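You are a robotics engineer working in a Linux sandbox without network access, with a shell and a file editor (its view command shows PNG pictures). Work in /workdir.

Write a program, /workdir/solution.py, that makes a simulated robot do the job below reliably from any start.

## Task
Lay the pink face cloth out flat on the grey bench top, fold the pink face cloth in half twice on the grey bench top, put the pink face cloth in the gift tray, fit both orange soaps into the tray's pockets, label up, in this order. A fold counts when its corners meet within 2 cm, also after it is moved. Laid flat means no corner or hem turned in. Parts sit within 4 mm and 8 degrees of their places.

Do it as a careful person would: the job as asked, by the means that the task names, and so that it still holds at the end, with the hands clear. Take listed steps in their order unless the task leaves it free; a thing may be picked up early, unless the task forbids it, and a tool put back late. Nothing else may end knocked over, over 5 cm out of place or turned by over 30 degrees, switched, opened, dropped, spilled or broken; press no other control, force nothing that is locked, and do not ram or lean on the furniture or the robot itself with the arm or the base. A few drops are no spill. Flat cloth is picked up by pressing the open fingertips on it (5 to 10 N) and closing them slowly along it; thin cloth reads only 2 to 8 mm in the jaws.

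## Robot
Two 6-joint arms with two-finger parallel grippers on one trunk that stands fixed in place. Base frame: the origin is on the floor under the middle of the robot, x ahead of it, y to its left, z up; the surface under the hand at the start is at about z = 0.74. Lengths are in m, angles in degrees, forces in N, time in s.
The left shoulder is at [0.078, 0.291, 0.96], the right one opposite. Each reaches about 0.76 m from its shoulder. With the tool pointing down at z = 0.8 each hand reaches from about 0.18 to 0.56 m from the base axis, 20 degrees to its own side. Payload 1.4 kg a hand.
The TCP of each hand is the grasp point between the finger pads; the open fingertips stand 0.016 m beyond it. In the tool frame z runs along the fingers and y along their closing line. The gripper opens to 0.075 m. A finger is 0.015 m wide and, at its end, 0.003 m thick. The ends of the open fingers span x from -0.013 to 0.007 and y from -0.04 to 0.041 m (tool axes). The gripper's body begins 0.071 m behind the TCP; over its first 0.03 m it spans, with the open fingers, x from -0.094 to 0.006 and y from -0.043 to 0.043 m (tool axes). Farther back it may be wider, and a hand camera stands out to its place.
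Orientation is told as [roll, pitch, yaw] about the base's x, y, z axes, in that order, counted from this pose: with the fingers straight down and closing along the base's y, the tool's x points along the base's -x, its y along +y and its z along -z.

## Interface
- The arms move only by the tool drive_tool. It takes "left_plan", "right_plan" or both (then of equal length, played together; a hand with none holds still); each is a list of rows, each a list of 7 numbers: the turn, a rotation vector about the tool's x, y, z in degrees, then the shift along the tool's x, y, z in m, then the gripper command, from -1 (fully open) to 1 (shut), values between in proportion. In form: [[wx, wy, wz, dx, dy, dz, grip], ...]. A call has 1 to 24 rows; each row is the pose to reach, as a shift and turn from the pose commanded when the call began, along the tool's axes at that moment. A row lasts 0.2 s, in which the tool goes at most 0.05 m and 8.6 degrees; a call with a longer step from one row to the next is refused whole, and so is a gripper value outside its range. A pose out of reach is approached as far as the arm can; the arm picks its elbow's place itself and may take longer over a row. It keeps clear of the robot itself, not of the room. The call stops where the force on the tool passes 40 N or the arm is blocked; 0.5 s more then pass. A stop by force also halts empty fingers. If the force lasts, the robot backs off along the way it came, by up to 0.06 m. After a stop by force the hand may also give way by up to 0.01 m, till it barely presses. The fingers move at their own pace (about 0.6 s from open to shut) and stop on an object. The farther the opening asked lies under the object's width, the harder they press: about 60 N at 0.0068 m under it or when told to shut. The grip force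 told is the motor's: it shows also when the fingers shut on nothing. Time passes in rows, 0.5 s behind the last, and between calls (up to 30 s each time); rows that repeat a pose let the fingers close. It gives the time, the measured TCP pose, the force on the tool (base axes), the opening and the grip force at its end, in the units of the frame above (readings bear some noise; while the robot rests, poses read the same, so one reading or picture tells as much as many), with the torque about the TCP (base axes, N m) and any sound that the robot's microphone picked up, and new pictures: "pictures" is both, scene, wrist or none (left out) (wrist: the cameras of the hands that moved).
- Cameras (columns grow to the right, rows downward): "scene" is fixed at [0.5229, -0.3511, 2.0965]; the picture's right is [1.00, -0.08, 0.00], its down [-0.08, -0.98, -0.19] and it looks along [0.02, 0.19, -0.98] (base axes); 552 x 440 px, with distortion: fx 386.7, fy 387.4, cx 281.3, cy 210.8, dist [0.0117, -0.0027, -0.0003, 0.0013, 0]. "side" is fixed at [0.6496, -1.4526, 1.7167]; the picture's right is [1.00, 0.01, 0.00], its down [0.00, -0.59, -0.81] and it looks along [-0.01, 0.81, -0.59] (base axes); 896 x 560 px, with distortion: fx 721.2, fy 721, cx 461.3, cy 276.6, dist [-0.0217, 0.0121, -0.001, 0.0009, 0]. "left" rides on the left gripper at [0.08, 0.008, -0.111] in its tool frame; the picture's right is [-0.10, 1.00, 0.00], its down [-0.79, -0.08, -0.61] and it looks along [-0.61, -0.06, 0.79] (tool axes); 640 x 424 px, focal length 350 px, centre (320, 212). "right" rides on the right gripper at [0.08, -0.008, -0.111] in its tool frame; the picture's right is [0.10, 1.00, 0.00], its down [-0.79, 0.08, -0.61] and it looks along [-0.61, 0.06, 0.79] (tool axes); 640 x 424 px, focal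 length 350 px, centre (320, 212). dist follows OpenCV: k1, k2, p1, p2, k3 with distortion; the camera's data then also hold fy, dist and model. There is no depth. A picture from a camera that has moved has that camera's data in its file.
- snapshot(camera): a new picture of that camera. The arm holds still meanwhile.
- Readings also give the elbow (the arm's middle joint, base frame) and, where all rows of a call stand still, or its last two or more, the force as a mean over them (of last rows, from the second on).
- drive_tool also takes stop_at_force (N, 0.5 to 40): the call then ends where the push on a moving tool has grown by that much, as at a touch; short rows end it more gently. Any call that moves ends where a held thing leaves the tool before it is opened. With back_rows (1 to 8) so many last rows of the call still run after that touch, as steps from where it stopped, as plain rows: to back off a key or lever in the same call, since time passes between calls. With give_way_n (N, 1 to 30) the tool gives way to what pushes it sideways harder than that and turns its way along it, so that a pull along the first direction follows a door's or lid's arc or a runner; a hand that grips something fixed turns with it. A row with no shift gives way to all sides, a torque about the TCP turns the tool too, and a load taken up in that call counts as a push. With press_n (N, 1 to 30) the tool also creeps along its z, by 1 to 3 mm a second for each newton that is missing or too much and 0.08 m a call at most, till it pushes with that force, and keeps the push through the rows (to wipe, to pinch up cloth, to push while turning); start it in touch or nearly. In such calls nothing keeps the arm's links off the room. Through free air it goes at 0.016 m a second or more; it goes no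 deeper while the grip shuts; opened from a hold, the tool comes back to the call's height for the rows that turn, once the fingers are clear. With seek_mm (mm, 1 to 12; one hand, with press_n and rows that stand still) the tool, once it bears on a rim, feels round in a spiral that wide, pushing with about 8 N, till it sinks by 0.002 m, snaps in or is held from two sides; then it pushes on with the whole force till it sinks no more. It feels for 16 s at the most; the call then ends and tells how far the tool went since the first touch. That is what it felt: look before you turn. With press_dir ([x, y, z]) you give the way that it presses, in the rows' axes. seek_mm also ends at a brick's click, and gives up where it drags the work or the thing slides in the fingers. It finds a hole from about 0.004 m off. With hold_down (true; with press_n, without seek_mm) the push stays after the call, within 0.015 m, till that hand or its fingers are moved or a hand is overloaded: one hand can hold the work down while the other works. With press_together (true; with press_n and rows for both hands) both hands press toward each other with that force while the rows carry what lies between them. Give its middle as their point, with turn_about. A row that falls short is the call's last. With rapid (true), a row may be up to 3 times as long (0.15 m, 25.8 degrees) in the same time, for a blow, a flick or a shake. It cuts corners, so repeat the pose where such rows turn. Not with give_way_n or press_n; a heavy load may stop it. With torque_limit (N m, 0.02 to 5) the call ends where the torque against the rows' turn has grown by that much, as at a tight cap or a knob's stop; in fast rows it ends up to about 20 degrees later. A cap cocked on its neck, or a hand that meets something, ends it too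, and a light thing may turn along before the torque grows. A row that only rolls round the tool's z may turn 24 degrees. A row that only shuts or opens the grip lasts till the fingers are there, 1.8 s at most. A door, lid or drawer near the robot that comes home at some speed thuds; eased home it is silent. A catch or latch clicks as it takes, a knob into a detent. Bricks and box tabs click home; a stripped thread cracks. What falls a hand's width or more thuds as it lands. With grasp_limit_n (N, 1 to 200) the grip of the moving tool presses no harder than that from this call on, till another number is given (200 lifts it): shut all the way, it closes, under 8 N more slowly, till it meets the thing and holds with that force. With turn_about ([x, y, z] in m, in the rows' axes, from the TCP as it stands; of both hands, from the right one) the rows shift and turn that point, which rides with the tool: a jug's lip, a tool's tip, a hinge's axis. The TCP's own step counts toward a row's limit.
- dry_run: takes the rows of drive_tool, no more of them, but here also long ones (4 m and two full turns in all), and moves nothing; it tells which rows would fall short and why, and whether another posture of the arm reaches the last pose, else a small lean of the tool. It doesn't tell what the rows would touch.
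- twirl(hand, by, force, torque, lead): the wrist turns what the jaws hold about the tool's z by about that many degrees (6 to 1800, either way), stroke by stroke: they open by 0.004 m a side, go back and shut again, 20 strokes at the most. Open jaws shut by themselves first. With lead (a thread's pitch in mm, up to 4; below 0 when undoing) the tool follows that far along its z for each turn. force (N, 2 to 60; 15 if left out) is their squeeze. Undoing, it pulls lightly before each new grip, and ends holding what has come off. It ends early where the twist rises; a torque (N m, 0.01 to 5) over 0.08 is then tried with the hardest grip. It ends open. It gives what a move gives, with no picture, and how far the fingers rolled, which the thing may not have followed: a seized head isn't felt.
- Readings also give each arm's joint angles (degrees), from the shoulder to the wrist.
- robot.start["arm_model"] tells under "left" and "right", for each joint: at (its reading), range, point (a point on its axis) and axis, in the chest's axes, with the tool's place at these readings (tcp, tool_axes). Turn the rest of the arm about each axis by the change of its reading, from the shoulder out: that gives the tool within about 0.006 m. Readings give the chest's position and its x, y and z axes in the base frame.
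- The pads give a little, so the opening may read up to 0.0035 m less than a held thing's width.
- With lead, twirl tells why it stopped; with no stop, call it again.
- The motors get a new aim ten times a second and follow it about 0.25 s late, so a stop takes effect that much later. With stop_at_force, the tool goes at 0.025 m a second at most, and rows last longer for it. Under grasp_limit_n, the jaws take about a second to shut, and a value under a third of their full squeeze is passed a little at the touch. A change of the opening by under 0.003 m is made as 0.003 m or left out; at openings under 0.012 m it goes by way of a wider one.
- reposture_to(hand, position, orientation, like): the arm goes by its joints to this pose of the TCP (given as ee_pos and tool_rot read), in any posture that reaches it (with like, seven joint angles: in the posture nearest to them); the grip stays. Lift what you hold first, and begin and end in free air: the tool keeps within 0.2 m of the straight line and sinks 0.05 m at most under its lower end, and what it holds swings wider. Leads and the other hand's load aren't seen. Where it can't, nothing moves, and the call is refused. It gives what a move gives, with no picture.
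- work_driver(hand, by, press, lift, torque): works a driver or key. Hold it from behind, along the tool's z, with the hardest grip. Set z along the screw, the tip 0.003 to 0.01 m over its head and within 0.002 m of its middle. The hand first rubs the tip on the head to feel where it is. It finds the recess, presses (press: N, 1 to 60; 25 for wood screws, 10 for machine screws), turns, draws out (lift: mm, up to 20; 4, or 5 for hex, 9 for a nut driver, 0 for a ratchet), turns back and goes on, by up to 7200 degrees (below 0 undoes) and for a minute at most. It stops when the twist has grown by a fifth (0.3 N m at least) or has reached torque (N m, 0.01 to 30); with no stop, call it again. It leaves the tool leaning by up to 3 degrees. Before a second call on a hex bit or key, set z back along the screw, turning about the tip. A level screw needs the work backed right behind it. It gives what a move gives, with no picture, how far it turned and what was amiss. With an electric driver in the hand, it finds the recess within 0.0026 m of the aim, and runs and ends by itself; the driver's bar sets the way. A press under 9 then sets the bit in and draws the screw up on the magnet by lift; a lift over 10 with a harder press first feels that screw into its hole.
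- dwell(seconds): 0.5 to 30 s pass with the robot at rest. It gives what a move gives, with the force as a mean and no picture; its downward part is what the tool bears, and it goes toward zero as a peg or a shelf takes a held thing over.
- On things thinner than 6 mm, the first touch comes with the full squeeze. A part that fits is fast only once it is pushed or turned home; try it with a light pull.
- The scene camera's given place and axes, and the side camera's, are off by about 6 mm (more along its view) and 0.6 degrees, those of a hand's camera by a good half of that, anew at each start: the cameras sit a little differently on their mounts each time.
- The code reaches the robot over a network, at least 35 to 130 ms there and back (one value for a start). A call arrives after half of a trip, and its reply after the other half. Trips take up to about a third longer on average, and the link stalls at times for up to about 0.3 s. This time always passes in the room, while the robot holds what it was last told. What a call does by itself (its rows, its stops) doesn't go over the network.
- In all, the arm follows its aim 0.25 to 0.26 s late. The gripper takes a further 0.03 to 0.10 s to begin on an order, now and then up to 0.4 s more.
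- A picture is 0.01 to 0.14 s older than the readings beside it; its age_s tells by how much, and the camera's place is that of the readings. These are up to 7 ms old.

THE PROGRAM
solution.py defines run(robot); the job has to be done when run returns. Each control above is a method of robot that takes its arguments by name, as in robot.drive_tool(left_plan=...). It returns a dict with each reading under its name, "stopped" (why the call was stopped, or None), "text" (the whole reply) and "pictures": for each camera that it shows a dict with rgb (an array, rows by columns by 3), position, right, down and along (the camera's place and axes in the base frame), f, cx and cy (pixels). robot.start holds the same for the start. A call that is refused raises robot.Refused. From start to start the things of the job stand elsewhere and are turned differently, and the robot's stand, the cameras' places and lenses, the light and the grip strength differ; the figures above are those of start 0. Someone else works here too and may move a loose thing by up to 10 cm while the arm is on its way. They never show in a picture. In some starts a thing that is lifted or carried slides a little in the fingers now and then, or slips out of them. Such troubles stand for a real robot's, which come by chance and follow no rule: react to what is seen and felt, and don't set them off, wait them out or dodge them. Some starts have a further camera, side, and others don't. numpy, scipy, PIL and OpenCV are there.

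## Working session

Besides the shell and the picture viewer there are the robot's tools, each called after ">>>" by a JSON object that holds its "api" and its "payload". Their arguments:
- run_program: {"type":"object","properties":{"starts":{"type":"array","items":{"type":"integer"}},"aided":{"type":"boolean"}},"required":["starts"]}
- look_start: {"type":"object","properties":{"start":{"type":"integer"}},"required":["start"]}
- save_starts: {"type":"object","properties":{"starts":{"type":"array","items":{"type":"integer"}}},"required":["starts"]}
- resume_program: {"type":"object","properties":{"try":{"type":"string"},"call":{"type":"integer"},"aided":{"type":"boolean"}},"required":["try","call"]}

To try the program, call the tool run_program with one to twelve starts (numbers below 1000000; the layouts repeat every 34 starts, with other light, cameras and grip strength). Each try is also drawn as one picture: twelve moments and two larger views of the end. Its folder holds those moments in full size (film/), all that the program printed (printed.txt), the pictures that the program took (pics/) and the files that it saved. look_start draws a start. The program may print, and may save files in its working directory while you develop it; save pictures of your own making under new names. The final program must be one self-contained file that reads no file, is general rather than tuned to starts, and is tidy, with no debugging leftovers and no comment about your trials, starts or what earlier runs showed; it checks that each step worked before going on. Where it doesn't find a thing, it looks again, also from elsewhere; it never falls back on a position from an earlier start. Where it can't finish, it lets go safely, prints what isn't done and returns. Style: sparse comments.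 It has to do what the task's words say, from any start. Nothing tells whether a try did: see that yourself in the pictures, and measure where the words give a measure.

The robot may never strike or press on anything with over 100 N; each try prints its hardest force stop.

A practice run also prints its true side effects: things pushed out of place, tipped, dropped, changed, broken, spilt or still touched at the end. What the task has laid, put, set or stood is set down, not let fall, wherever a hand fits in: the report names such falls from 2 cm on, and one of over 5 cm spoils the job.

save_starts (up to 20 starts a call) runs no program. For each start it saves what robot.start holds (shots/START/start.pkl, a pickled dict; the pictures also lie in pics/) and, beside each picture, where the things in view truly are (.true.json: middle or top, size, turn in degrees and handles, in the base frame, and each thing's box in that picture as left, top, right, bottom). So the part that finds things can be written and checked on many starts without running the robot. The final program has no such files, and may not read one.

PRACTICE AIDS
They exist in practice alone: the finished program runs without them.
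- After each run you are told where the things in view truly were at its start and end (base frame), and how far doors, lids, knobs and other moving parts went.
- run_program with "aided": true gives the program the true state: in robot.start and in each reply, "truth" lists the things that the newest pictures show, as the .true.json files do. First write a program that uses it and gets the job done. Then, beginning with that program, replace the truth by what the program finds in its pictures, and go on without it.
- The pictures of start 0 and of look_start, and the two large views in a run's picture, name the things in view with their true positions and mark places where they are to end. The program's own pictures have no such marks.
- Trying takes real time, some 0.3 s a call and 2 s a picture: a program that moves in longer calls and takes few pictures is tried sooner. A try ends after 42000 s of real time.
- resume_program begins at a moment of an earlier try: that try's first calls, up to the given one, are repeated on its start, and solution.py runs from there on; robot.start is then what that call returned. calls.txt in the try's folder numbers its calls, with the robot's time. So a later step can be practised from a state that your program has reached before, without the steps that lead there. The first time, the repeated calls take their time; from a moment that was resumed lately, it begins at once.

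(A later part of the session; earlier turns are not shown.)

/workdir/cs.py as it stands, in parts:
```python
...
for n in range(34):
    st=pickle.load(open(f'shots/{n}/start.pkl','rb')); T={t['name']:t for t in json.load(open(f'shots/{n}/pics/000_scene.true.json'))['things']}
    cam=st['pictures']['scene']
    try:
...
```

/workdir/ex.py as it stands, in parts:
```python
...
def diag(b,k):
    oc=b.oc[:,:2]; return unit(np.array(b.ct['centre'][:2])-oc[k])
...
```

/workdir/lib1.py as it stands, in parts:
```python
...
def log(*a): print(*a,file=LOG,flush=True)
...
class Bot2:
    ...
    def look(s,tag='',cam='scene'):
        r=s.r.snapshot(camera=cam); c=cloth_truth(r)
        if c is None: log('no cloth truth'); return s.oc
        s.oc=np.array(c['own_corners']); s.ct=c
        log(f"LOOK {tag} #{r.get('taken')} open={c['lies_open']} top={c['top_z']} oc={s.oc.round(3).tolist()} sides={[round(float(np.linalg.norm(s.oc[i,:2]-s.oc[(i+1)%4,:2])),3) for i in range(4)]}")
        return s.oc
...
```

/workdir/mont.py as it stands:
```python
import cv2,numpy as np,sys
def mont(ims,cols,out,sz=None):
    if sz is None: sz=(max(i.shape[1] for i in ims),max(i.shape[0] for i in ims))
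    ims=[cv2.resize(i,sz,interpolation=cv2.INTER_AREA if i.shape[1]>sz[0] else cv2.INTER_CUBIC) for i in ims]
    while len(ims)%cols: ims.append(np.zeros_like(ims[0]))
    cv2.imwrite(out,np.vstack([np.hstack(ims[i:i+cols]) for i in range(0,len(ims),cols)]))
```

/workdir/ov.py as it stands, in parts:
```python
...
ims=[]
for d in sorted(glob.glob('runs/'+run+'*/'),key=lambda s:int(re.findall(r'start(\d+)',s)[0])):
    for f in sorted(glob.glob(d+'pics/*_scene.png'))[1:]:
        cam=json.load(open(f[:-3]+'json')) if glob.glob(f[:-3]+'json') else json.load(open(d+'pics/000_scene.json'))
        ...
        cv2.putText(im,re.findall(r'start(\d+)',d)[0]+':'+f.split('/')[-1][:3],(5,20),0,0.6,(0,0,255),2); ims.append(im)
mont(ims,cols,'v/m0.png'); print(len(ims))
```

```bash
mkdir -p /workdir/src; cd /workdir/src; cat > a_base.py <<'E'
"""Spread a face cloth, fold it twice, lay it in the gift tray and seat two soaps."""
import math

import cv2
import numpy as np
from scipy.optimize import least_squares
from scipy.spatial.transform import Rotation as Rot

BENCH = 0.74
TIP = 0.016
SPAN = 0.075
CLOTH = 0.26
SIGN = {'left': 1.0, 'right': -1.0}
HANDS = tuple(SIGN)
UP = np.array([0.0, 0.0, 1.0])
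DOWN = np.diag([-1.0, 1.0, -1.0])


class Failed(Exception):
    """A step that did not work."""


# ---------------------------------------------------------------- geometry

def norm(v):
    return float(np.linalg.norm(v))


def unit(v):
    return np.asarray(v, float) / max(norm(v), 1e-9)


def bearing(v):
    return math.degrees(math.atan2(v[1], v[0]))


def heading(a):
    return np.array([math.cos(math.radians(a)), math.sin(math.radians(a))])


def left_of(v):
    return np.array([-v[1], v[0]])


def wrap(a, period=360):
    return (a + period / 2) % period - period / 2


def rx(a):
    c, s = math.cos(a), math.sin(a)
    return np.array([[1, 0, 0], [0, c, -s], [0, s, c]])


def ry(a):
    c, s = math.cos(a), math.sin(a)
    return np.array([[c, 0, s], [0, 1, 0], [-s, 0, c]])


def rz(a):
    c, s = math.cos(a), math.sin(a)
    return np.array([[c, -s, 0], [s, c, 0], [0, 0, 1]])


def turn_of(vector):
    return cv2.Rodrigues(np.asarray(vector, float))[0]


def turn_between(a, b):
    return Rot.from_matrix(a.T @ b).as_rotvec()


def tool(yaw, pitch=0.0, roll=0.0):
    """Fingers down and closing across `yaw`; pitch points them along it, roll to its left."""
    return rz(math.radians(yaw)) @ ry(-math.radians(pitch)) @ rx(math.radians(roll)) @ DOWN


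def over(xy, height, R):
    """TCP position that has the fingertips `height` above the bench at xy."""
    return np.array([xy[0], xy[1], BENCH + height]) - TIP * R[:, 2]


def tips(p, R):
    return p + TIP * R[:, 2]


# ---------------------------------------------------------------- arm model

UPPER, FORE, WRIST, BEND = 0.264, 0.2522, 0.0737, math.radians(13.76)
HAND = np.array([0.044, 0.0, 0.1666])
LIMITS = np.radians([[-144, 169], [-84, 114], [32, 171], [-83, 83], [7, 173], [-112, 112]])
STIFFNESS = np.array([80.0, 80.0, 80.0, 10.0, 10.0, 10.0])
FRICTION = np.radians([0.3, 1.2, 0.9, 0.65, 0.4, 0.55])
# Spheres round the gripper, the wrist and the camera: tool x, y, z and radius.
BULK = np.array([[0, 0.03, 0, 0.012], [0, -0.03, 0, 0.012], [-0.02, 0.04, -0.09, 0.022],
                 [-0.02, -0.04, -0.09, 0.022], [-0.06, 0, -0.095, 0.045],
                 [-0.044, 0, -0.1666, 0.069], [0.09, 0, -0.111, 0.02]])
PLATFORM = np.array([0.175, 0.41, 0.865])


def base_of(hand):
    return np.array([0.06, 0.3 * SIGN[hand], 0.96])


def forward(hand, q):
    """TCP position, orientation and position Jacobian at joint angles q."""
    s = SIGN[hand]
    A = rz(-s * q[0])

    def link(a):
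        return A[:, 0] * math.sin(a) + UP * math.cos(a)

    shoulder = base_of(hand) + 0.02 * A[:, 0]
    elbow = shoulder + UPPER * link(q[1])
    knuckle = elbow + FORE * link(q[1] + q[2] - BEND)
    pitch = q[1] + q[2] + q[3]
    wrist = knuckle + WRIST * link(pitch)
    B = A @ ry(pitch - math.pi)
    C = B @ rx(s * (q[4] - math.pi / 2))
    R = C @ rz(s * q[5]) @ DOWN
    p = wrist + R @ HAND
    axes = np.array([-s * UP, A[:, 1], A[:, 1], A[:, 1], s * B[:, 0], s * C[:, 2]])
    points = np.array([base_of(hand), shoulder, elbow, knuckle, wrist, wrist])
    return p, R, np.cross(axes, p - points).T


def inverse(hand, p, R):
    s = SIGN[hand]
    w = p - R @ HAND - base_of(hand)
    azimuth = math.atan2(w[1], w[0])
    M = rz(-azimuth) @ R @ DOWN
    pitch = math.atan2(M[0, 2], M[2, 2]) + math.pi
    x = math.hypot(w[0], w[1]) - 0.02 - WRIST * math.sin(pitch)
    z = w[2] - WRIST * math.cos(pitch)
    k = (x * x + z * z - UPPER ** 2 - FORE ** 2) / (2 * UPPER * FORE)
    if abs(k) > 1:
        return None
    bend = math.acos(k)
    lift = math.atan2(x, z) - math.atan2(FORE * math.sin(bend), UPPER + FORE * k)
    side = math.asin(-max(-1.0, min(1.0, M[1, 2])))
    return np.array([-s * azimuth, lift, bend + BEND, pitch - lift - bend - BEND,
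                     s * side + math.pi / 2, s * math.atan2(M[1, 0], M[1, 1])])


def reaches(hand, p, R):
    q = inverse(hand, p, R)
    if q is None or (q < LIMITS[:, 0]).any() or (q > LIMITS[:, 1]).any():
        return False
    centres = p + BULK[:, :3] @ R.T
    beyond = np.maximum(np.c_[centres[:, 0], abs(centres[:, 1]), centres[:, 2]] - PLATFORM, 0)
    post = np.linalg.norm(centres[:, :2] - base_of(hand)[:2], axis=1) - 0.06
    return bool((np.minimum(np.linalg.norm(beyond, axis=1), post) > BULK[:, 3]).all())


def gap_between(a, b):
    """Free room between two grippers at poses a and b."""
    ca, cb = a[0] + BULK[:, :3] @ a[1].T, b[0] + BULK[:, :3] @ b[1].T
    return float((np.linalg.norm(ca[:, None] - cb, axis=2) - BULK[:, 3, None] - BULK[:, 3]).min())


def leaning(hand, xy, height, R):
    """The pose nearest to R with the fingertips at a place, leaning as far as the reach needs."""
    out = unit(np.asarray(xy) - base_of(hand)[:2])
    axis = np.array([out[1], -out[0], 0])
    for twist in (0, 10, -10, 20, -20, 35, -35):
        for tilt in [*range(0, 76, 2), *range(-2, -30, -2)]:
            Q = turn_of(axis * math.radians(tilt)) @ rz(math.radians(twist)) @ R
            if reaches(hand, over(xy, height, Q), Q):
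                return over(xy, height, Q), Q
    raise Failed(f'the {hand} hand cannot reach [{xy[0]:.2f}, {xy[1]:.2f}]')


def grasps(hand, xy, yaws, slack=0, roll=0.0, height=0.0):
    """Ways to set both fingertips down at xy, as (cost, yaw, pitch), cheapest first."""
    found = []
    for rank, wanted in enumerate(yaws):
        for off in range(-slack, slack + 1, 10 if slack > 20 else 5):
            for pitch in range(-32, 37, 4):
                R = tool(wanted + off, pitch, roll)
                if all(reaches(hand, over(xy, height + z, R), R) for z in (-0.025, 0.04)):
                    found.append((abs(off) + 0.7 * abs(pitch) + 12 * rank, wanted + off, pitch))
    return sorted(found)


E
cat > b_vision.py <<'E'
# ---------------------------------------------------------------- pictures

# Corners of a finger in the tool frame, y counted outward from its pad.
FINGER = np.array([[0.009, 0, 0.017], [0.009, 0.004, 0.017], [-0.014, 0, 0.017], [-0.014, 0.004, 0.017],
                   [0.016, 0.036, -0.045], [0.016, -0.002, -0.045], [-0.06, -0.002, -0.045],
                   [-0.06, 0.036, -0.045], [0.016, 0.036, -0.07]])
HOUSING = np.array([[x, y, z] for x in (0.008, -0.09) for y in (-0.062, 0.062) for z in (-0.058, -0.1)])


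class View:
    """A picture with its camera, and its colours as measured against the grey bench."""

    def __init__(self, picture):
        self.rgb = np.asarray(picture['rgb'], np.float32)
        self.at = np.array(picture['position'], float)
        u, _, vt = np.linalg.svd([picture['right'], picture['down'], picture['along']])
        self.axes = u @ vt
        self.K = np.array([[picture['f'], 0, picture['cx']],
                           [0, picture.get('fy') or picture['f'], picture['cy']], [0, 0, 1.0]])
        self.dist = np.array(picture.get('dist') or np.zeros(5), float)
        self.seen = np.ones(self.rgb.shape[:2], np.uint8)
        self.grey = None

    def pixels(self, points):
        c = (np.asarray(points, float) - self.at) @ self.axes.T
        depth = np.maximum(c[..., 2], 1e-3)
        x, y = c[..., 0] / depth, c[..., 1] / depth
        k1, k2, p1, p2, k3 = self.dist
        r2 = np.minimum(x * x + y * y, 2.0)
        g = 1 + r2 * (k1 + r2 * (k2 + r2 * k3))
        x, y = x * g + 2 * p1 * x * y + p2 * (r2 + 2 * x * x), y * g + p1 * (r2 + 2 * y * y) + 2 * p2 * x * y
        return np.stack([self.K[0, 0] * x + self.K[0, 2], self.K[1, 1] * y + self.K[1, 2]], -1)

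    def hide_gripper(self, p, R, width):
        parts = [HOUSING] + [(FINGER + [0, width / 2, 0]) * [1, s, 1] for s in (1, -1)]
        for part in parts:
            hull = cv2.convexHull(self.pixels(p + part @ R.T).astype(np.int32))
            cv2.fillConvexPoly(self.seen, hull, 0)
        self.seen = cv2.erode(self.seen, np.ones((5, 5), np.uint8))

    def balance(self, region=None):
        """Take the commonest nearly colourless tone as the bench's grey."""
        rgb = cv2.blur(self.rgb, (5, 5))
        use = (self.seen > 0) if region is None else region
        px = rgb[use & (rgb.max(2) < 250) & (rgb.min(2) > 45)][::3]
        ab = np.log(px[:, [0, 2]] / px[:, 1:2])
        plain = (ab[:, 0] < 0.12) & (abs(ab[:, 1] + 0.03) < 0.18) & (ab[:, 0] > -0.22)
        self.grey = np.median(px[plain], 0) if plain.sum() > 200 else np.full(3, 160.0)


class Patch:
    """A view redrawn from straight above on a level plane; columns run along x, rows along y."""

    def __init__(self, view, low, high, res, z=BENCH + 0.003):
        self.low, self.res = np.array(low, float), res
        xs, ys = np.meshgrid(np.arange(low[0], high[0], res), np.arange(low[1], high[1], res))
        uv = view.pixels(np.stack([xs, ys, np.full_like(xs, z)], -1)).astype(np.float32)
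        rgb = cv2.remap(view.rgb, uv, None, cv2.INTER_LINEAR, borderMode=cv2.BORDER_REPLICATE)
        self.seen = cv2.remap(view.seen, uv, None, cv2.INTER_NEAREST) > 0
        self.xy = np.stack([xs, ys], -1)
        rgb = cv2.GaussianBlur(rgb, (0, 0), 0.8)
        # The cast fades where the picture is overexposed.
        fade = np.clip((rgb[..., 1:2] - 225) / 30, 0, 1)
        rgb = rgb / (fade + (1 - fade) * view.grey / view.grey[1])
        self.light = rgb[..., 1] / view.grey[1]
        self.red = (rgb[..., 0] - rgb[..., 1]) / (rgb[..., 1] + 12)
        self.yellow = (rgb[..., 1] - rgb[..., 2]) / (rgb[..., 1] + 12)
        self.rgb = rgb  #DEV

    def place(self, px):
        return self.low + np.asarray(px, float) * self.res

    def pink(self):
        level = np.where(self.seen & (self.yellow < 0.04 + 0.45 * self.red), self.red, 0).astype(np.float32)
        size = int(0.03 / self.res) | 1
        smooth = cv2.blur(level, (size // 5 | 1, size // 5 | 1))
        peak = cv2.dilate(smooth, np.ones((size, size), np.uint8))
        mask = (level > np.clip(0.5 * peak, 0.06, 0.17)) & (self.light > 0.2)
        return cv2.morphologyEx(mask.astype(np.uint8), cv2.MORPH_OPEN, np.ones((3, 3), np.uint8))


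def fit_line(points):
    middle = points.mean(0)
    return middle, np.linalg.svd(points - middle, full_matrices=False)[2][0]


def crossing(a, b):
    return a[0] + a[1] * np.linalg.solve(np.c_[a[1], -b[1]], b[0] - a[0])[0]


class Corner:
    def __init__(self, index, xy, inward, angle):
        self.index, self.xy, self.inward, self.angle = index, xy, inward, angle


class Outline:
    """The cloth's silhouette: points 2 mm apart, anticlockwise, and its corners."""

    STEP = 0.002

    def __init__(self, points):
        if cv2.contourArea(points.astype(np.float32), True) < 0:
            points = points[::-1]
        points = sum(np.roll(points, k, 0) for k in range(-2, 3)) / 5
        ring = np.vstack([points, points[:1]])
        run = np.r_[0, np.cumsum(np.linalg.norm(np.diff(ring, axis=0), axis=1))]
        at = np.arange(0, run[-1], self.STEP)
        self.points = np.c_[np.interp(at, run, ring[:, 0]), np.interp(at, run, ring[:, 1])]
        m = cv2.moments((self.points * 1000).astype(np.float32))
        self.area = m['m00'] / 1e6
        self.centre = np.array([m['m10'], m['m01']]) / m['m00'] / 1000
        self.corners = self.find_corners()

    def stretch(self, a, b):
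        return self.points[np.arange(a, b + 1) % len(self.points)]

    def find_corners(self):
        pts = self.points
        ahead = np.roll(pts, -14, 0) - np.roll(pts, -3, 0)
        behind = np.roll(pts, 3, 0) - np.roll(pts, 14, 0)
        bend = wrap(np.degrees(np.arctan2(ahead[:, 1], ahead[:, 0]) - np.arctan2(behind[:, 1], behind[:, 0])))
        bend = sum(np.roll(bend, k) for k in range(-3, 4)) / 7
        peak = np.max([np.roll(bend, k) for k in range(-12, 13)], 0)
        corners = []
        for i in np.flatnonzero((bend >= peak) & (bend > 38)):
            inward = unit(unit(ahead[i]) - unit(behind[i]))
            near = self.stretch(i - 6, i + 6)
            k = int(np.argmin(near @ inward))
            corners.append(Corner(i + k - 6, near[k], inward, 180 - bend[i]))
        return corners

    def between(self, a, b):
        return self.stretch(a.index, a.index + (b.index - a.index) % len(self.points))

    def bulge(self, a, b):
        """How far the outline strays from the straight line from corner a on to corner b."""
        return float(abs((self.between(a, b) - a.xy) @ left_of(unit(b.xy - a.xy))).max())

    def quad(self):
        """The four crossings of the sides of the enclosing rectangle, each side fitted by itself."""
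        box = cv2.boxPoints(cv2.minAreaRect((self.points * 1000).astype(np.float32))) / 1000
        if cv2.contourArea(box.astype(np.float32), True) < 0:
            box = box[::-1]
        ends = [int(np.argmin(np.linalg.norm(self.points - c, axis=1))) for c in box]
        lines = []
        for a, b in zip(ends, ends[1:] + ends[:1]):
            side = self.stretch(a, a + (b - a) % len(self.points))
            lines.append(fit_line(side[len(side) // 10:len(side) - len(side) // 10]))
        return np.array([crossing(lines[i - 1], lines[i]) for i in range(4)])

    def is_flat(self):
        if self.area < 0.955 * CLOTH ** 2:
            return False
        quad = self.quad()
        sides = np.linalg.norm(quad - np.roll(quad, 1, 0), axis=1)
        cut = max(np.linalg.norm(self.points - c, axis=1).min() for c in quad)
        return sides.min() > 0.955 * CLOTH and cut < 0.011


def cloth_outline(patch):
    mask = cv2.morphologyEx(patch.pink(), cv2.MORPH_CLOSE, np.ones((3, 3), np.uint8))
    contours = cv2.findContours(mask, cv2.RETR_EXTERNAL, cv2.CHAIN_APPROX_NONE)[0]
    fitting = [c for c in contours if 0.006 < cv2.contourArea(c) * patch.res ** 2 < 1.4 * CLOTH ** 2]
    if not fitting:
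        return None
    return Outline(patch.place(max(fitting, key=cv2.contourArea)[:, 0]))


def match_outline(view, outline, xy, radius=0.035, search=0.036):
    """Where a hand camera sees the stretch of the outline round xy: the shift, or None."""
    res, half = 0.001, 2 * radius + 0.02
    patch = Patch(view, xy - half, xy + half, res)
    sample = np.where(patch.seen, 2.0 * patch.pink() - 1, 0)
    pad = int(search / res)
    drawn = np.zeros(np.add(sample.shape, 2 * pad), np.uint8)
    cv2.fillPoly(drawn, [np.round(((outline.points - patch.low) / res + pad) * 8).astype(np.int32)], 1, shift=3)
    drawn = 2 * drawn.astype(np.float32) - 1
    shifts = (pad - np.stack(np.meshgrid(np.arange(2 * pad + 1), np.arange(2 * pad + 1)), -1)) * res
    shift = np.zeros(2)
    for _ in range(2):
        weight = np.exp(-((patch.xy - xy - shift) ** 2).sum(-1) / (2 * radius ** 2)) * patch.seen
        if (weight * (sample > 0)).sum() < 0.03 * weight.sum():
            return None
        score = cv2.matchTemplate(drawn, (sample * weight / weight.sum()).astype(np.float32), cv2.TM_CCORR)
        best = np.unravel_index(np.argmax(score - 10 * (shifts ** 2).sum(-1)), score.shape)
        shift = shifts[best]
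    return shift if score[best] > 0.8 and abs(shift).max() < search else None


E
cd ..; cat > t_scene.py <<'E'
import sys,glob,json,re,pickle
exec(open('src/a_base.py').read()); exec(open('src/b_vision.py').read())
from mont import mont
np.set_printoptions(precision=3,suppress=True,linewidth=200)
def load(f):
    import os
    j=f[:-3]+'json'
    cam=json.load(open(j if os.path.exists(j) else os.path.dirname(f)+'/000_'+f.split('_')[-1][:-3]+'json')); cam['rgb']=cv2.imread(f)[...,::-1]; return cam
def scene(cam):
    v=View(cam); reg=np.zeros(v.seen.shape,np.uint8)
    cv2.fillConvexPoly(reg,v.pixels([[0.3,-0.3,BENCH],[0.8,-0.3,BENCH],[0.8,0.35,BENCH],[0.3,0.35,BENCH]]).astype(np.int32),1); v.balance(reg>0)
    return v,Patch(v,(0.05,-0.7),(1.0,0.95),0.0015)
def draw(p,o,c,half=0.2,truth=None):
    im=np.clip(p.rgb[...,::-1],0,255).astype(np.uint8).copy()
    px=lambda q:tuple(np.round((q-p.low)/p.res).astype(int).tolist())
    if o:
        for q in o.points[::2]: im[px(q)[::-1]]=(255,0,0)
        for k in o.corners: cv2.circle(im,px(k.xy),3,(0,0,255),1)
    if truth is not None:
        for i,q in enumerate(truth): cv2.circle(im,px(np.array(q[:2])),2,(0,200,0),-1)
    n=int(half/p.res); im=cv2.getRectSubPix(im,(2*n,2*n),tuple(map(float,px(np.array(c)))))
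    im=im.transpose(1,0,2)[::-1,::-1].copy()
    if o:
        for k in o.corners:
            d=(k.xy-c)/p.res; cv2.putText(im,str(int(k.angle)),(int(n-d[1])-12,int(n-d[0])-6),0,0.4,(0,0,0),1)
    return im
if __name__=='__main__':
  ims=[]
  if sys.argv[1]=='shots':
    for n in range(34):
        cam=pickle.load(open(f'shots/{n}/start.pkl','rb'))['pictures']['scene']; T=[t for t in json.load(open(f'shots/{n}/pics/000_scene.true.json'))['things'] if 'cloth' in t['name']][0]
        v,p=scene(cam); o=cloth_outline(p); im=draw(p,o,np.array(T['centre'][:2]),0.16,T['own_corners']); cv2.putText(im,str(n),(3,15),0,0.5,(0,0,255),1); ims.append(im)
    mont(ims,9,'v/m0.png')
  else:
    for d in sorted(glob.glob('runs/'+sys.argv[1]+'*/'),key=lambda s:int(re.findall(r'start(\d+)',s)[0])):
        for f in sorted(glob.glob(d+'pics/*_scene.png'))[2:]:
            v,p=scene(load(f)); o=cloth_outline(p); im=draw(p,o,o.centre if o else (0.4,0.15),0.19)
            cv2.putText(im,re.findall(r'start(\d+)',d)[0]+':'+f.split('/')[-1][:3]+(f' {o.area/CLOTH**2:.2f} {"F" if o.is_flat() else ""}' if o else ''),(3,15),0,0.5,(0,0,255),1); ims.append(im)
    mont(ims,8,'v/m0.png',(240,240))
E
time python3 t_scene.py shots; cp v/m0.png v/m1.png; python3 t_scene.py 007
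```

```text
Traceback (most recent call last):
  File "/workdir/t_scene.py", line 32, in <module>
    v,p=scene(cam); o=cloth_outline(p); im=draw(p,o,np.array(T['centre'][:2]),0.16,T['own_corners']); cv2.putText(im,str(n),(3,15),0,0.5,(0,0,255),1); ims.append(im)
        ~~~~~^^^^^
  File "/workdir/t_scene.py", line 10, in scene
    v=View(cam); reg=np.zeros(v.seen.shape,np.uint8)
  File "<string>", line 20, in __init__
ValueError: The truth value of an array with more than one element is ambiguous. Use a.any() or a.all()

real	0m0.427s
user	0m0.486s
sys	0m0.058s
```

View /workdir/v/m1.png

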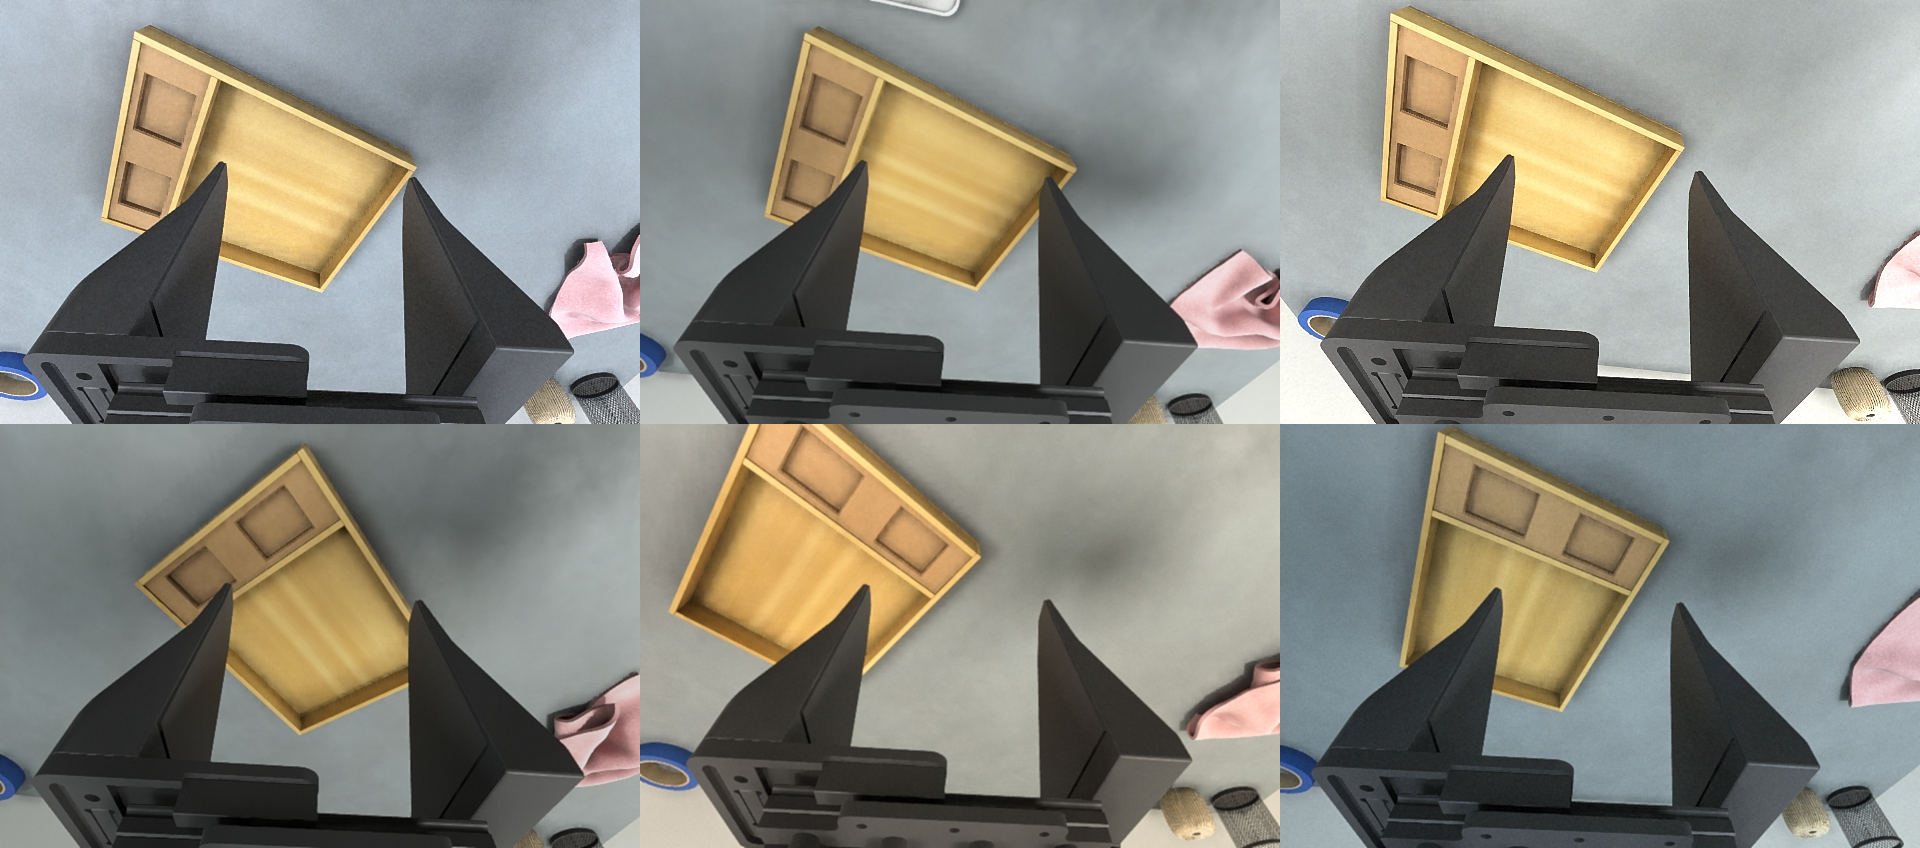

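View /workdir/v/m0.png

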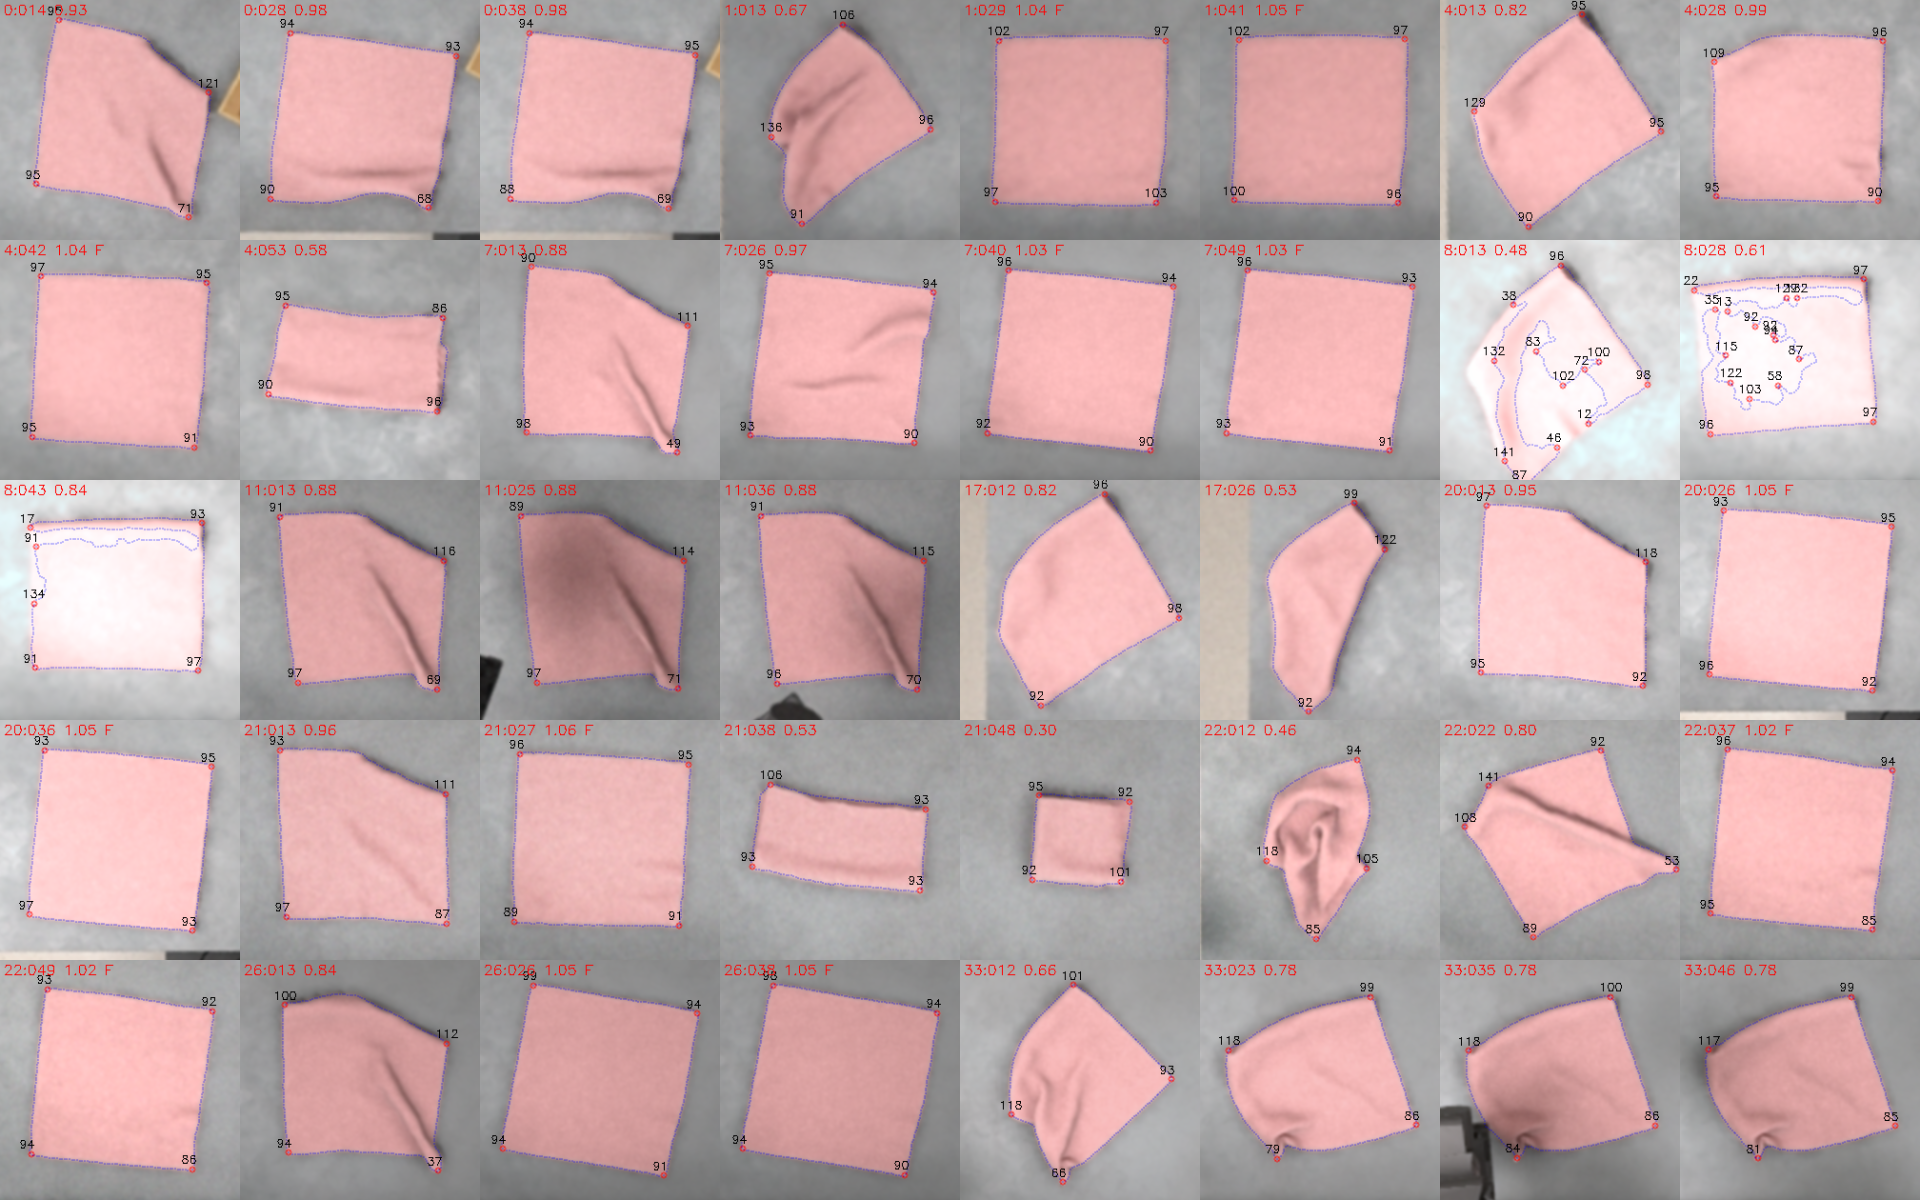

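```bash
cd /workdir; python3 - <<'E'
import cv2
im=cv2.imread('runs/007_start8/pics/028_scene.png')[...,::-1]
exec(open('t_scene.py').read().split("if __name__")[0].replace("exec(open('src/b_vision.py').read())","exec(open('src/b_vision.py').read().replace(\"picture.get('dist') or np.zeros(5)\",\"picture.get('dist', np.zeros(5))\"))"))
v,p=scene(load('runs/007_start8/pics/028_scene.png')); print(v.grey)
for y in np.arange(0.40,0.0,-0.025):
    u=v.pixels([0.38,y,0.743]).round().astype(int); print(round(y,3),im[u[1],u[0]],end='; ')
E
sed -i "s/picture.get('dist') or np.zeros(5), float)/np.zeros(5) if picture.get('dist') is None else picture['dist'], float)/; s|fade = np.clip((rgb\[..., 1:2\] - 225) / 30, 0, 1)|fade = np.clip((rgb[..., 1:2] - 244) / 11, 0, 1)|" src/b_vision.py; sed -i 's/^CLOTH = 0.26/CLOTH = 0.265/' src/a_base.py; python3 t_scene.py 007_start8; cp v/m0.png v/m1.png; python3 t_scene.py shots; python3 -c "
import cv2,numpy as np
a=cv2.imread('v/m0.png');b=cv2.imread('v/m1.png');b=cv2.resize(b,(a.shape[1],int(b.shape[0]*a.shape[1]/b.shape[1])));cv2.imwrite('v/m0.png',np.vstack([a,b]))"
```

```text
[184.84 204.08 205.52]
0.4 [216 239 242]; 0.375 [211 233 236]; 0.35 [212 234 238]; 0.325 [235 255 255]; 0.3 [221 242 246]; 0.275 [255 247 249]; 0.25 [255 251 253]; 0.225 [254 248 250]; 0.2 [255 253 255]; 0.175 [255 252 254]; 0.15 [254 246 247]; 0.125 [254 242 244]; 0.1 [255 243 246]; 0.075 [253 238 240]; 0.05 [255 238 239]; 0.025 [252 224 227]; 
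```

View /workdir/v/m0.png

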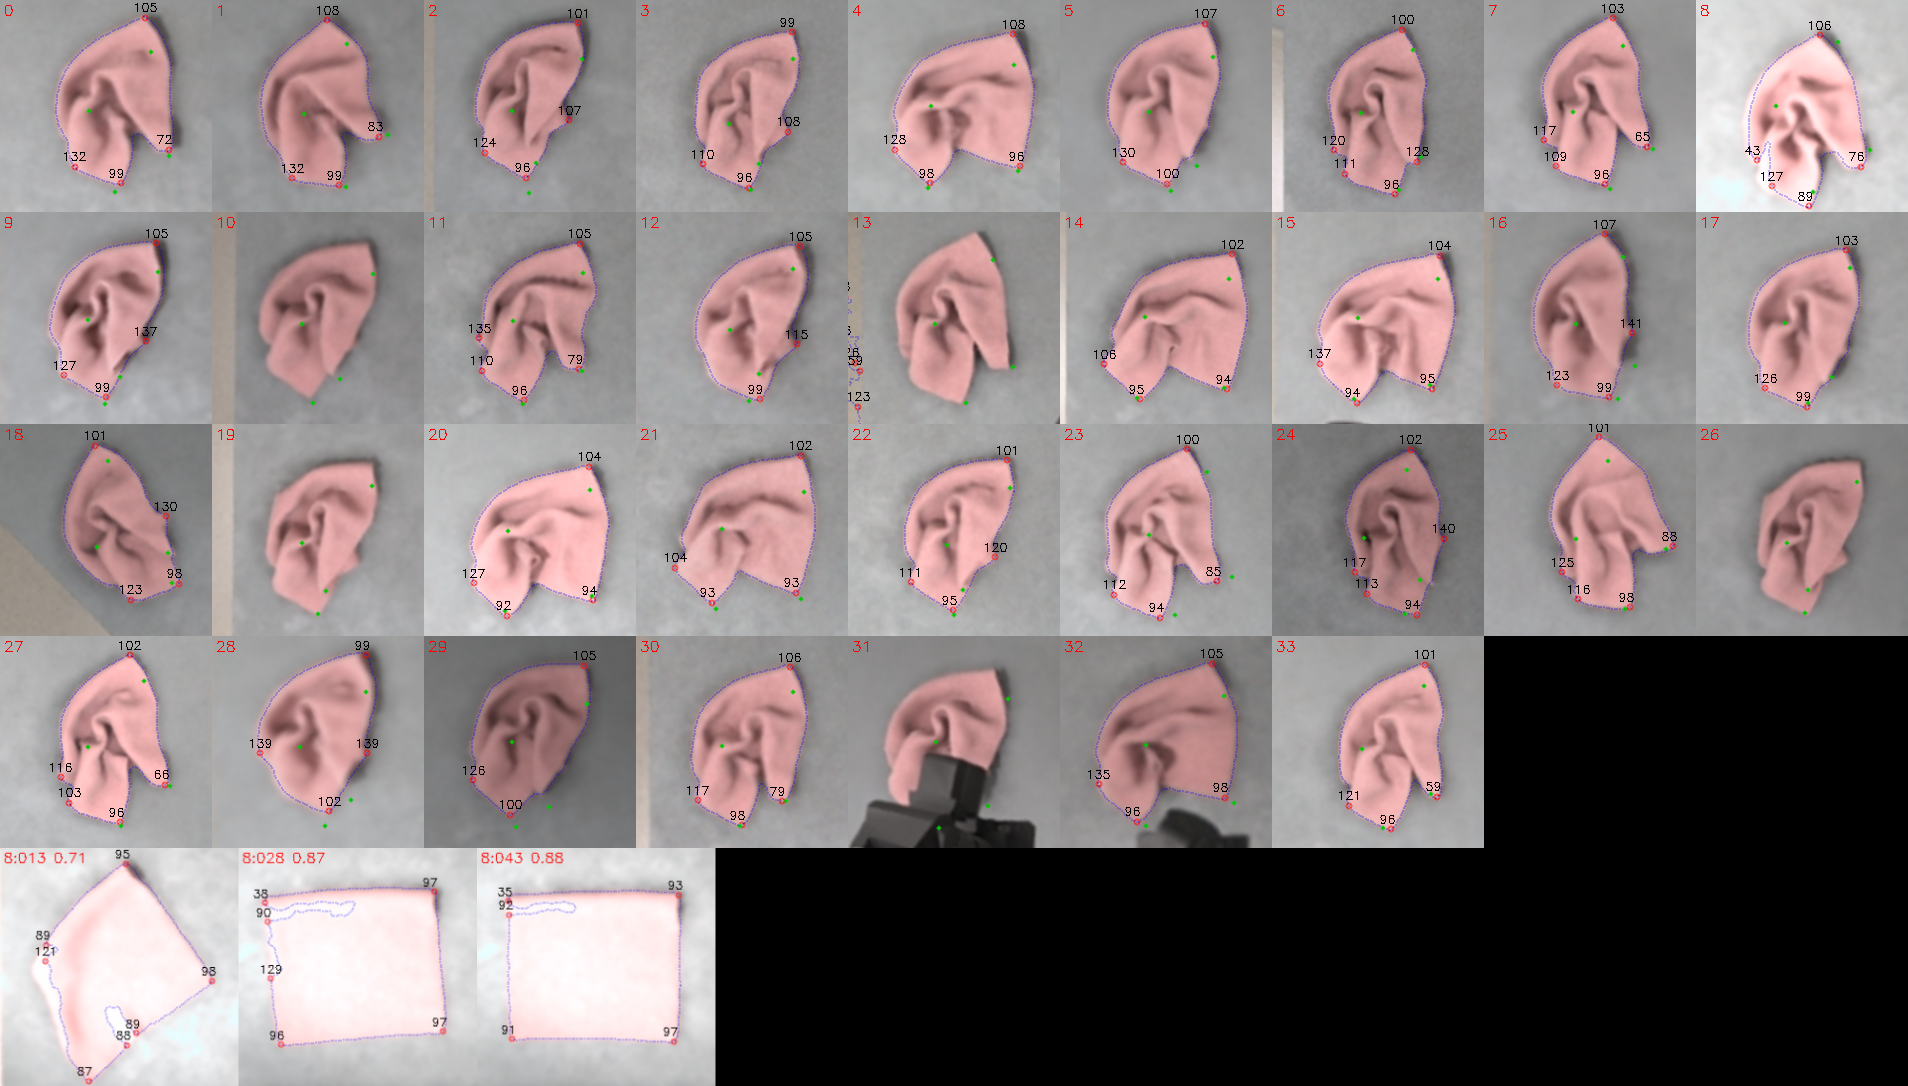

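```bash
cd /workdir; python3 - <<'E'
s=open('src/b_vision.py').read()
s=s.replace('''        # The cast fades where the picture is overexposed.
        fade = np.clip((rgb[..., 1:2] - 244) / 11, 0, 1)
        rgb = rgb / (fade + (1 - fade) * view.grey / view.grey[1])
''','''        self.glare = rgb[..., 0] > 249
        rgb = rgb * (view.grey[1] / view.grey)
''')
s=s.replace('''        level = np.where(self.seen & (self.yellow < 0.04 + 0.45 * self.red), self.red, 0).astype(np.float32)
        size = int(0.03 / self.res) | 1
        smooth = cv2.blur(level, (size // 5 | 1, size // 5 | 1))
        peak = cv2.dilate(smooth, np.ones((size, size), np.uint8))
        mask = (level > np.clip(0.5 * peak, 0.06, 0.17)) & (self.light > 0.2)
''','''        level = np.where(self.yellow < 0.03 + 0.4 * self.red, self.red, 0).astype(np.float32)
        size = int(0.03 / self.res) | 1
        smooth = cv2.blur(level, (size // 5 | 1, size // 5 | 1))
        peak = cv2.dilate(smooth, np.ones((size, size), np.uint8))
        # The cloth is the first thing to be overexposed, and then loses its colour.
        mask = (level > np.clip(0.5 * peak, 0.06, 0.17)) | (self.glare & (self.yellow < 0.09))
        mask &= self.seen & (self.light > 0.2)
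''')
s=s.replace('''    fitting = [c for c in contours if 0.006 < cv2.contourArea(c) * patch.res ** 2 < 1.4 * CLOTH ** 2]
    if not fitting:
        return None
    return Outline(patch.place(max(fitting, key=cv2.contourArea)[:, 0]))
''','''    best, most = None, 0.03
    for contour in contours:
        if 0.006 < cv2.contourArea(contour) * patch.res ** 2 < 1.4 * CLOTH ** 2:
            inside = cv2.drawContours(np.zeros_like(mask), [contour], 0, 1, -1) > 0
            pinkness = np.percentile(patch.red[inside] - patch.yellow[inside], 80)
            if pinkness > most:
                best, most = contour, pinkness
    return None if best is None else Outline(patch.place(best[:, 0]))
''')
s=s.replace('''    def balance(self''','''    def mount_error(self, p, R, width):
        """How far the camera sits from its given place, in tool axes, going by the fingertips."""
        ends = p + np.array([[0.007, s * width / 2, TIP] for s in (1, -1)]) @ R.T
        grey = cv2.GaussianBlur(self.rgb.mean(2), (0, 0), 0.8)
        found = []
        for u, v in self.pixels(ends).astype(int):
            window = grey[v - 26:v + 34, u - 28:u + 29]
            dark, bright = np.percentile(window, (4, 60))
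            labels = cv2.connectedComponents((window < (dark + bright) / 2).astype(np.uint8))[1]
            rows, columns = np.nonzero(labels == np.bincount(labels[-1], minlength=2)[1:].argmax() + 1)
            if bright < 1.6 * dark or not len(rows) or rows.min() < 3:
                return None
            end = columns[rows < rows.min() + 3]
            if np.ptp(end) > 14:
                return None
            found.append([u - 28 + end.mean(), v - 26 + rows.min() - 0.5])
        fit = least_squares(lambda d: (self.pixels(ends - R @ d) - found).ravel(), np.zeros(3), x_scale=0.001)
        return fit.x if abs(fit.fun).max() < 3 and norm(fit.x) < 0.015 else None

    def balance(self''')
open('src/b_vision.py','w').write(s)
E
cat > t_tips.py <<'E'
exec(open('t_scene.py').read().split("if __name__")[0])
def rot_of(rpy): return Rot.from_euler('xyz', rpy, degrees=True).as_matrix() @ DOWN
D={'left':[],'right':[]}; ims=[]
for n in range(34):
    st=pickle.load(open(f'shots/{n}/start.pkl','rb'))
    for h in HANDS:
        v=View(st['pictures'][h]); p=np.array(st[h+'_ee_pos']); R=rot_of(st[h+'_tool_rot'])
        d=v.mount_error(p,R,st[h+'_width'])
        if d is None: print(n,h,'none')
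        else: D[h].append(d*1000); v.at=v.at+R@d
        if n in (0,15):
            v.hide_gripper(p,R,st[h+'_width']); im=v.rgb[...,::-1].astype(np.uint8).copy(); im[v.seen==0,2]=160; ims.append(im)
for h in D: print(h,len(D[h]),np.mean(D[h],0),np.std(D[h],0))
for f,w in (('028_left',.04),('032_right',.002),('035_right',.03),('039_left',.05),('041_left',.008)):
    cam=load(f'runs/007_start21/pics/{f}.png'); h=f[4:]; s=SIGN[h]; v=View(cam)
    A=np.array([[-0.10*s,1,0],[-.79,-.08*s,-.61],[-.61,-.06*s,.79]]); u,_,vt=np.linalg.svd(A); A=u@vt
    R=v.axes.T@A; p=v.at-R@[0.08,0.008*s,-0.111]
    d=v.mount_error(p,R,w) if w>0.02 else None; print(f,None if d is None else d*1000)
    if d is not None: D[h]=d
    v.at=v.at+R@(D[h] if isinstance(D[h],np.ndarray) else np.zeros(3))
    v.hide_gripper(p,R,w); im=v.rgb[...,::-1].astype(np.uint8).copy(); im[v.seen==0,2]=160; ims.append(im)
mont(ims,3,'v/m0.png')
E
python3 t_tips.py
```

```text
2 right none
4 left none
5 left none
15 right none
16 right none
20 left none
29 right none
30 right none
31 right none
33 right none
left 31 [-2.538 -0.823  5.392] [2.614 1.705 2.939]
right 27 [-2.463  0.827  5.807] [3.186 2.352 3.384]
028_left [-6.185 -4.371  6.287]
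032_right None
035_right None
039_left [-5.475 -4.44   4.641]
041_left None
```

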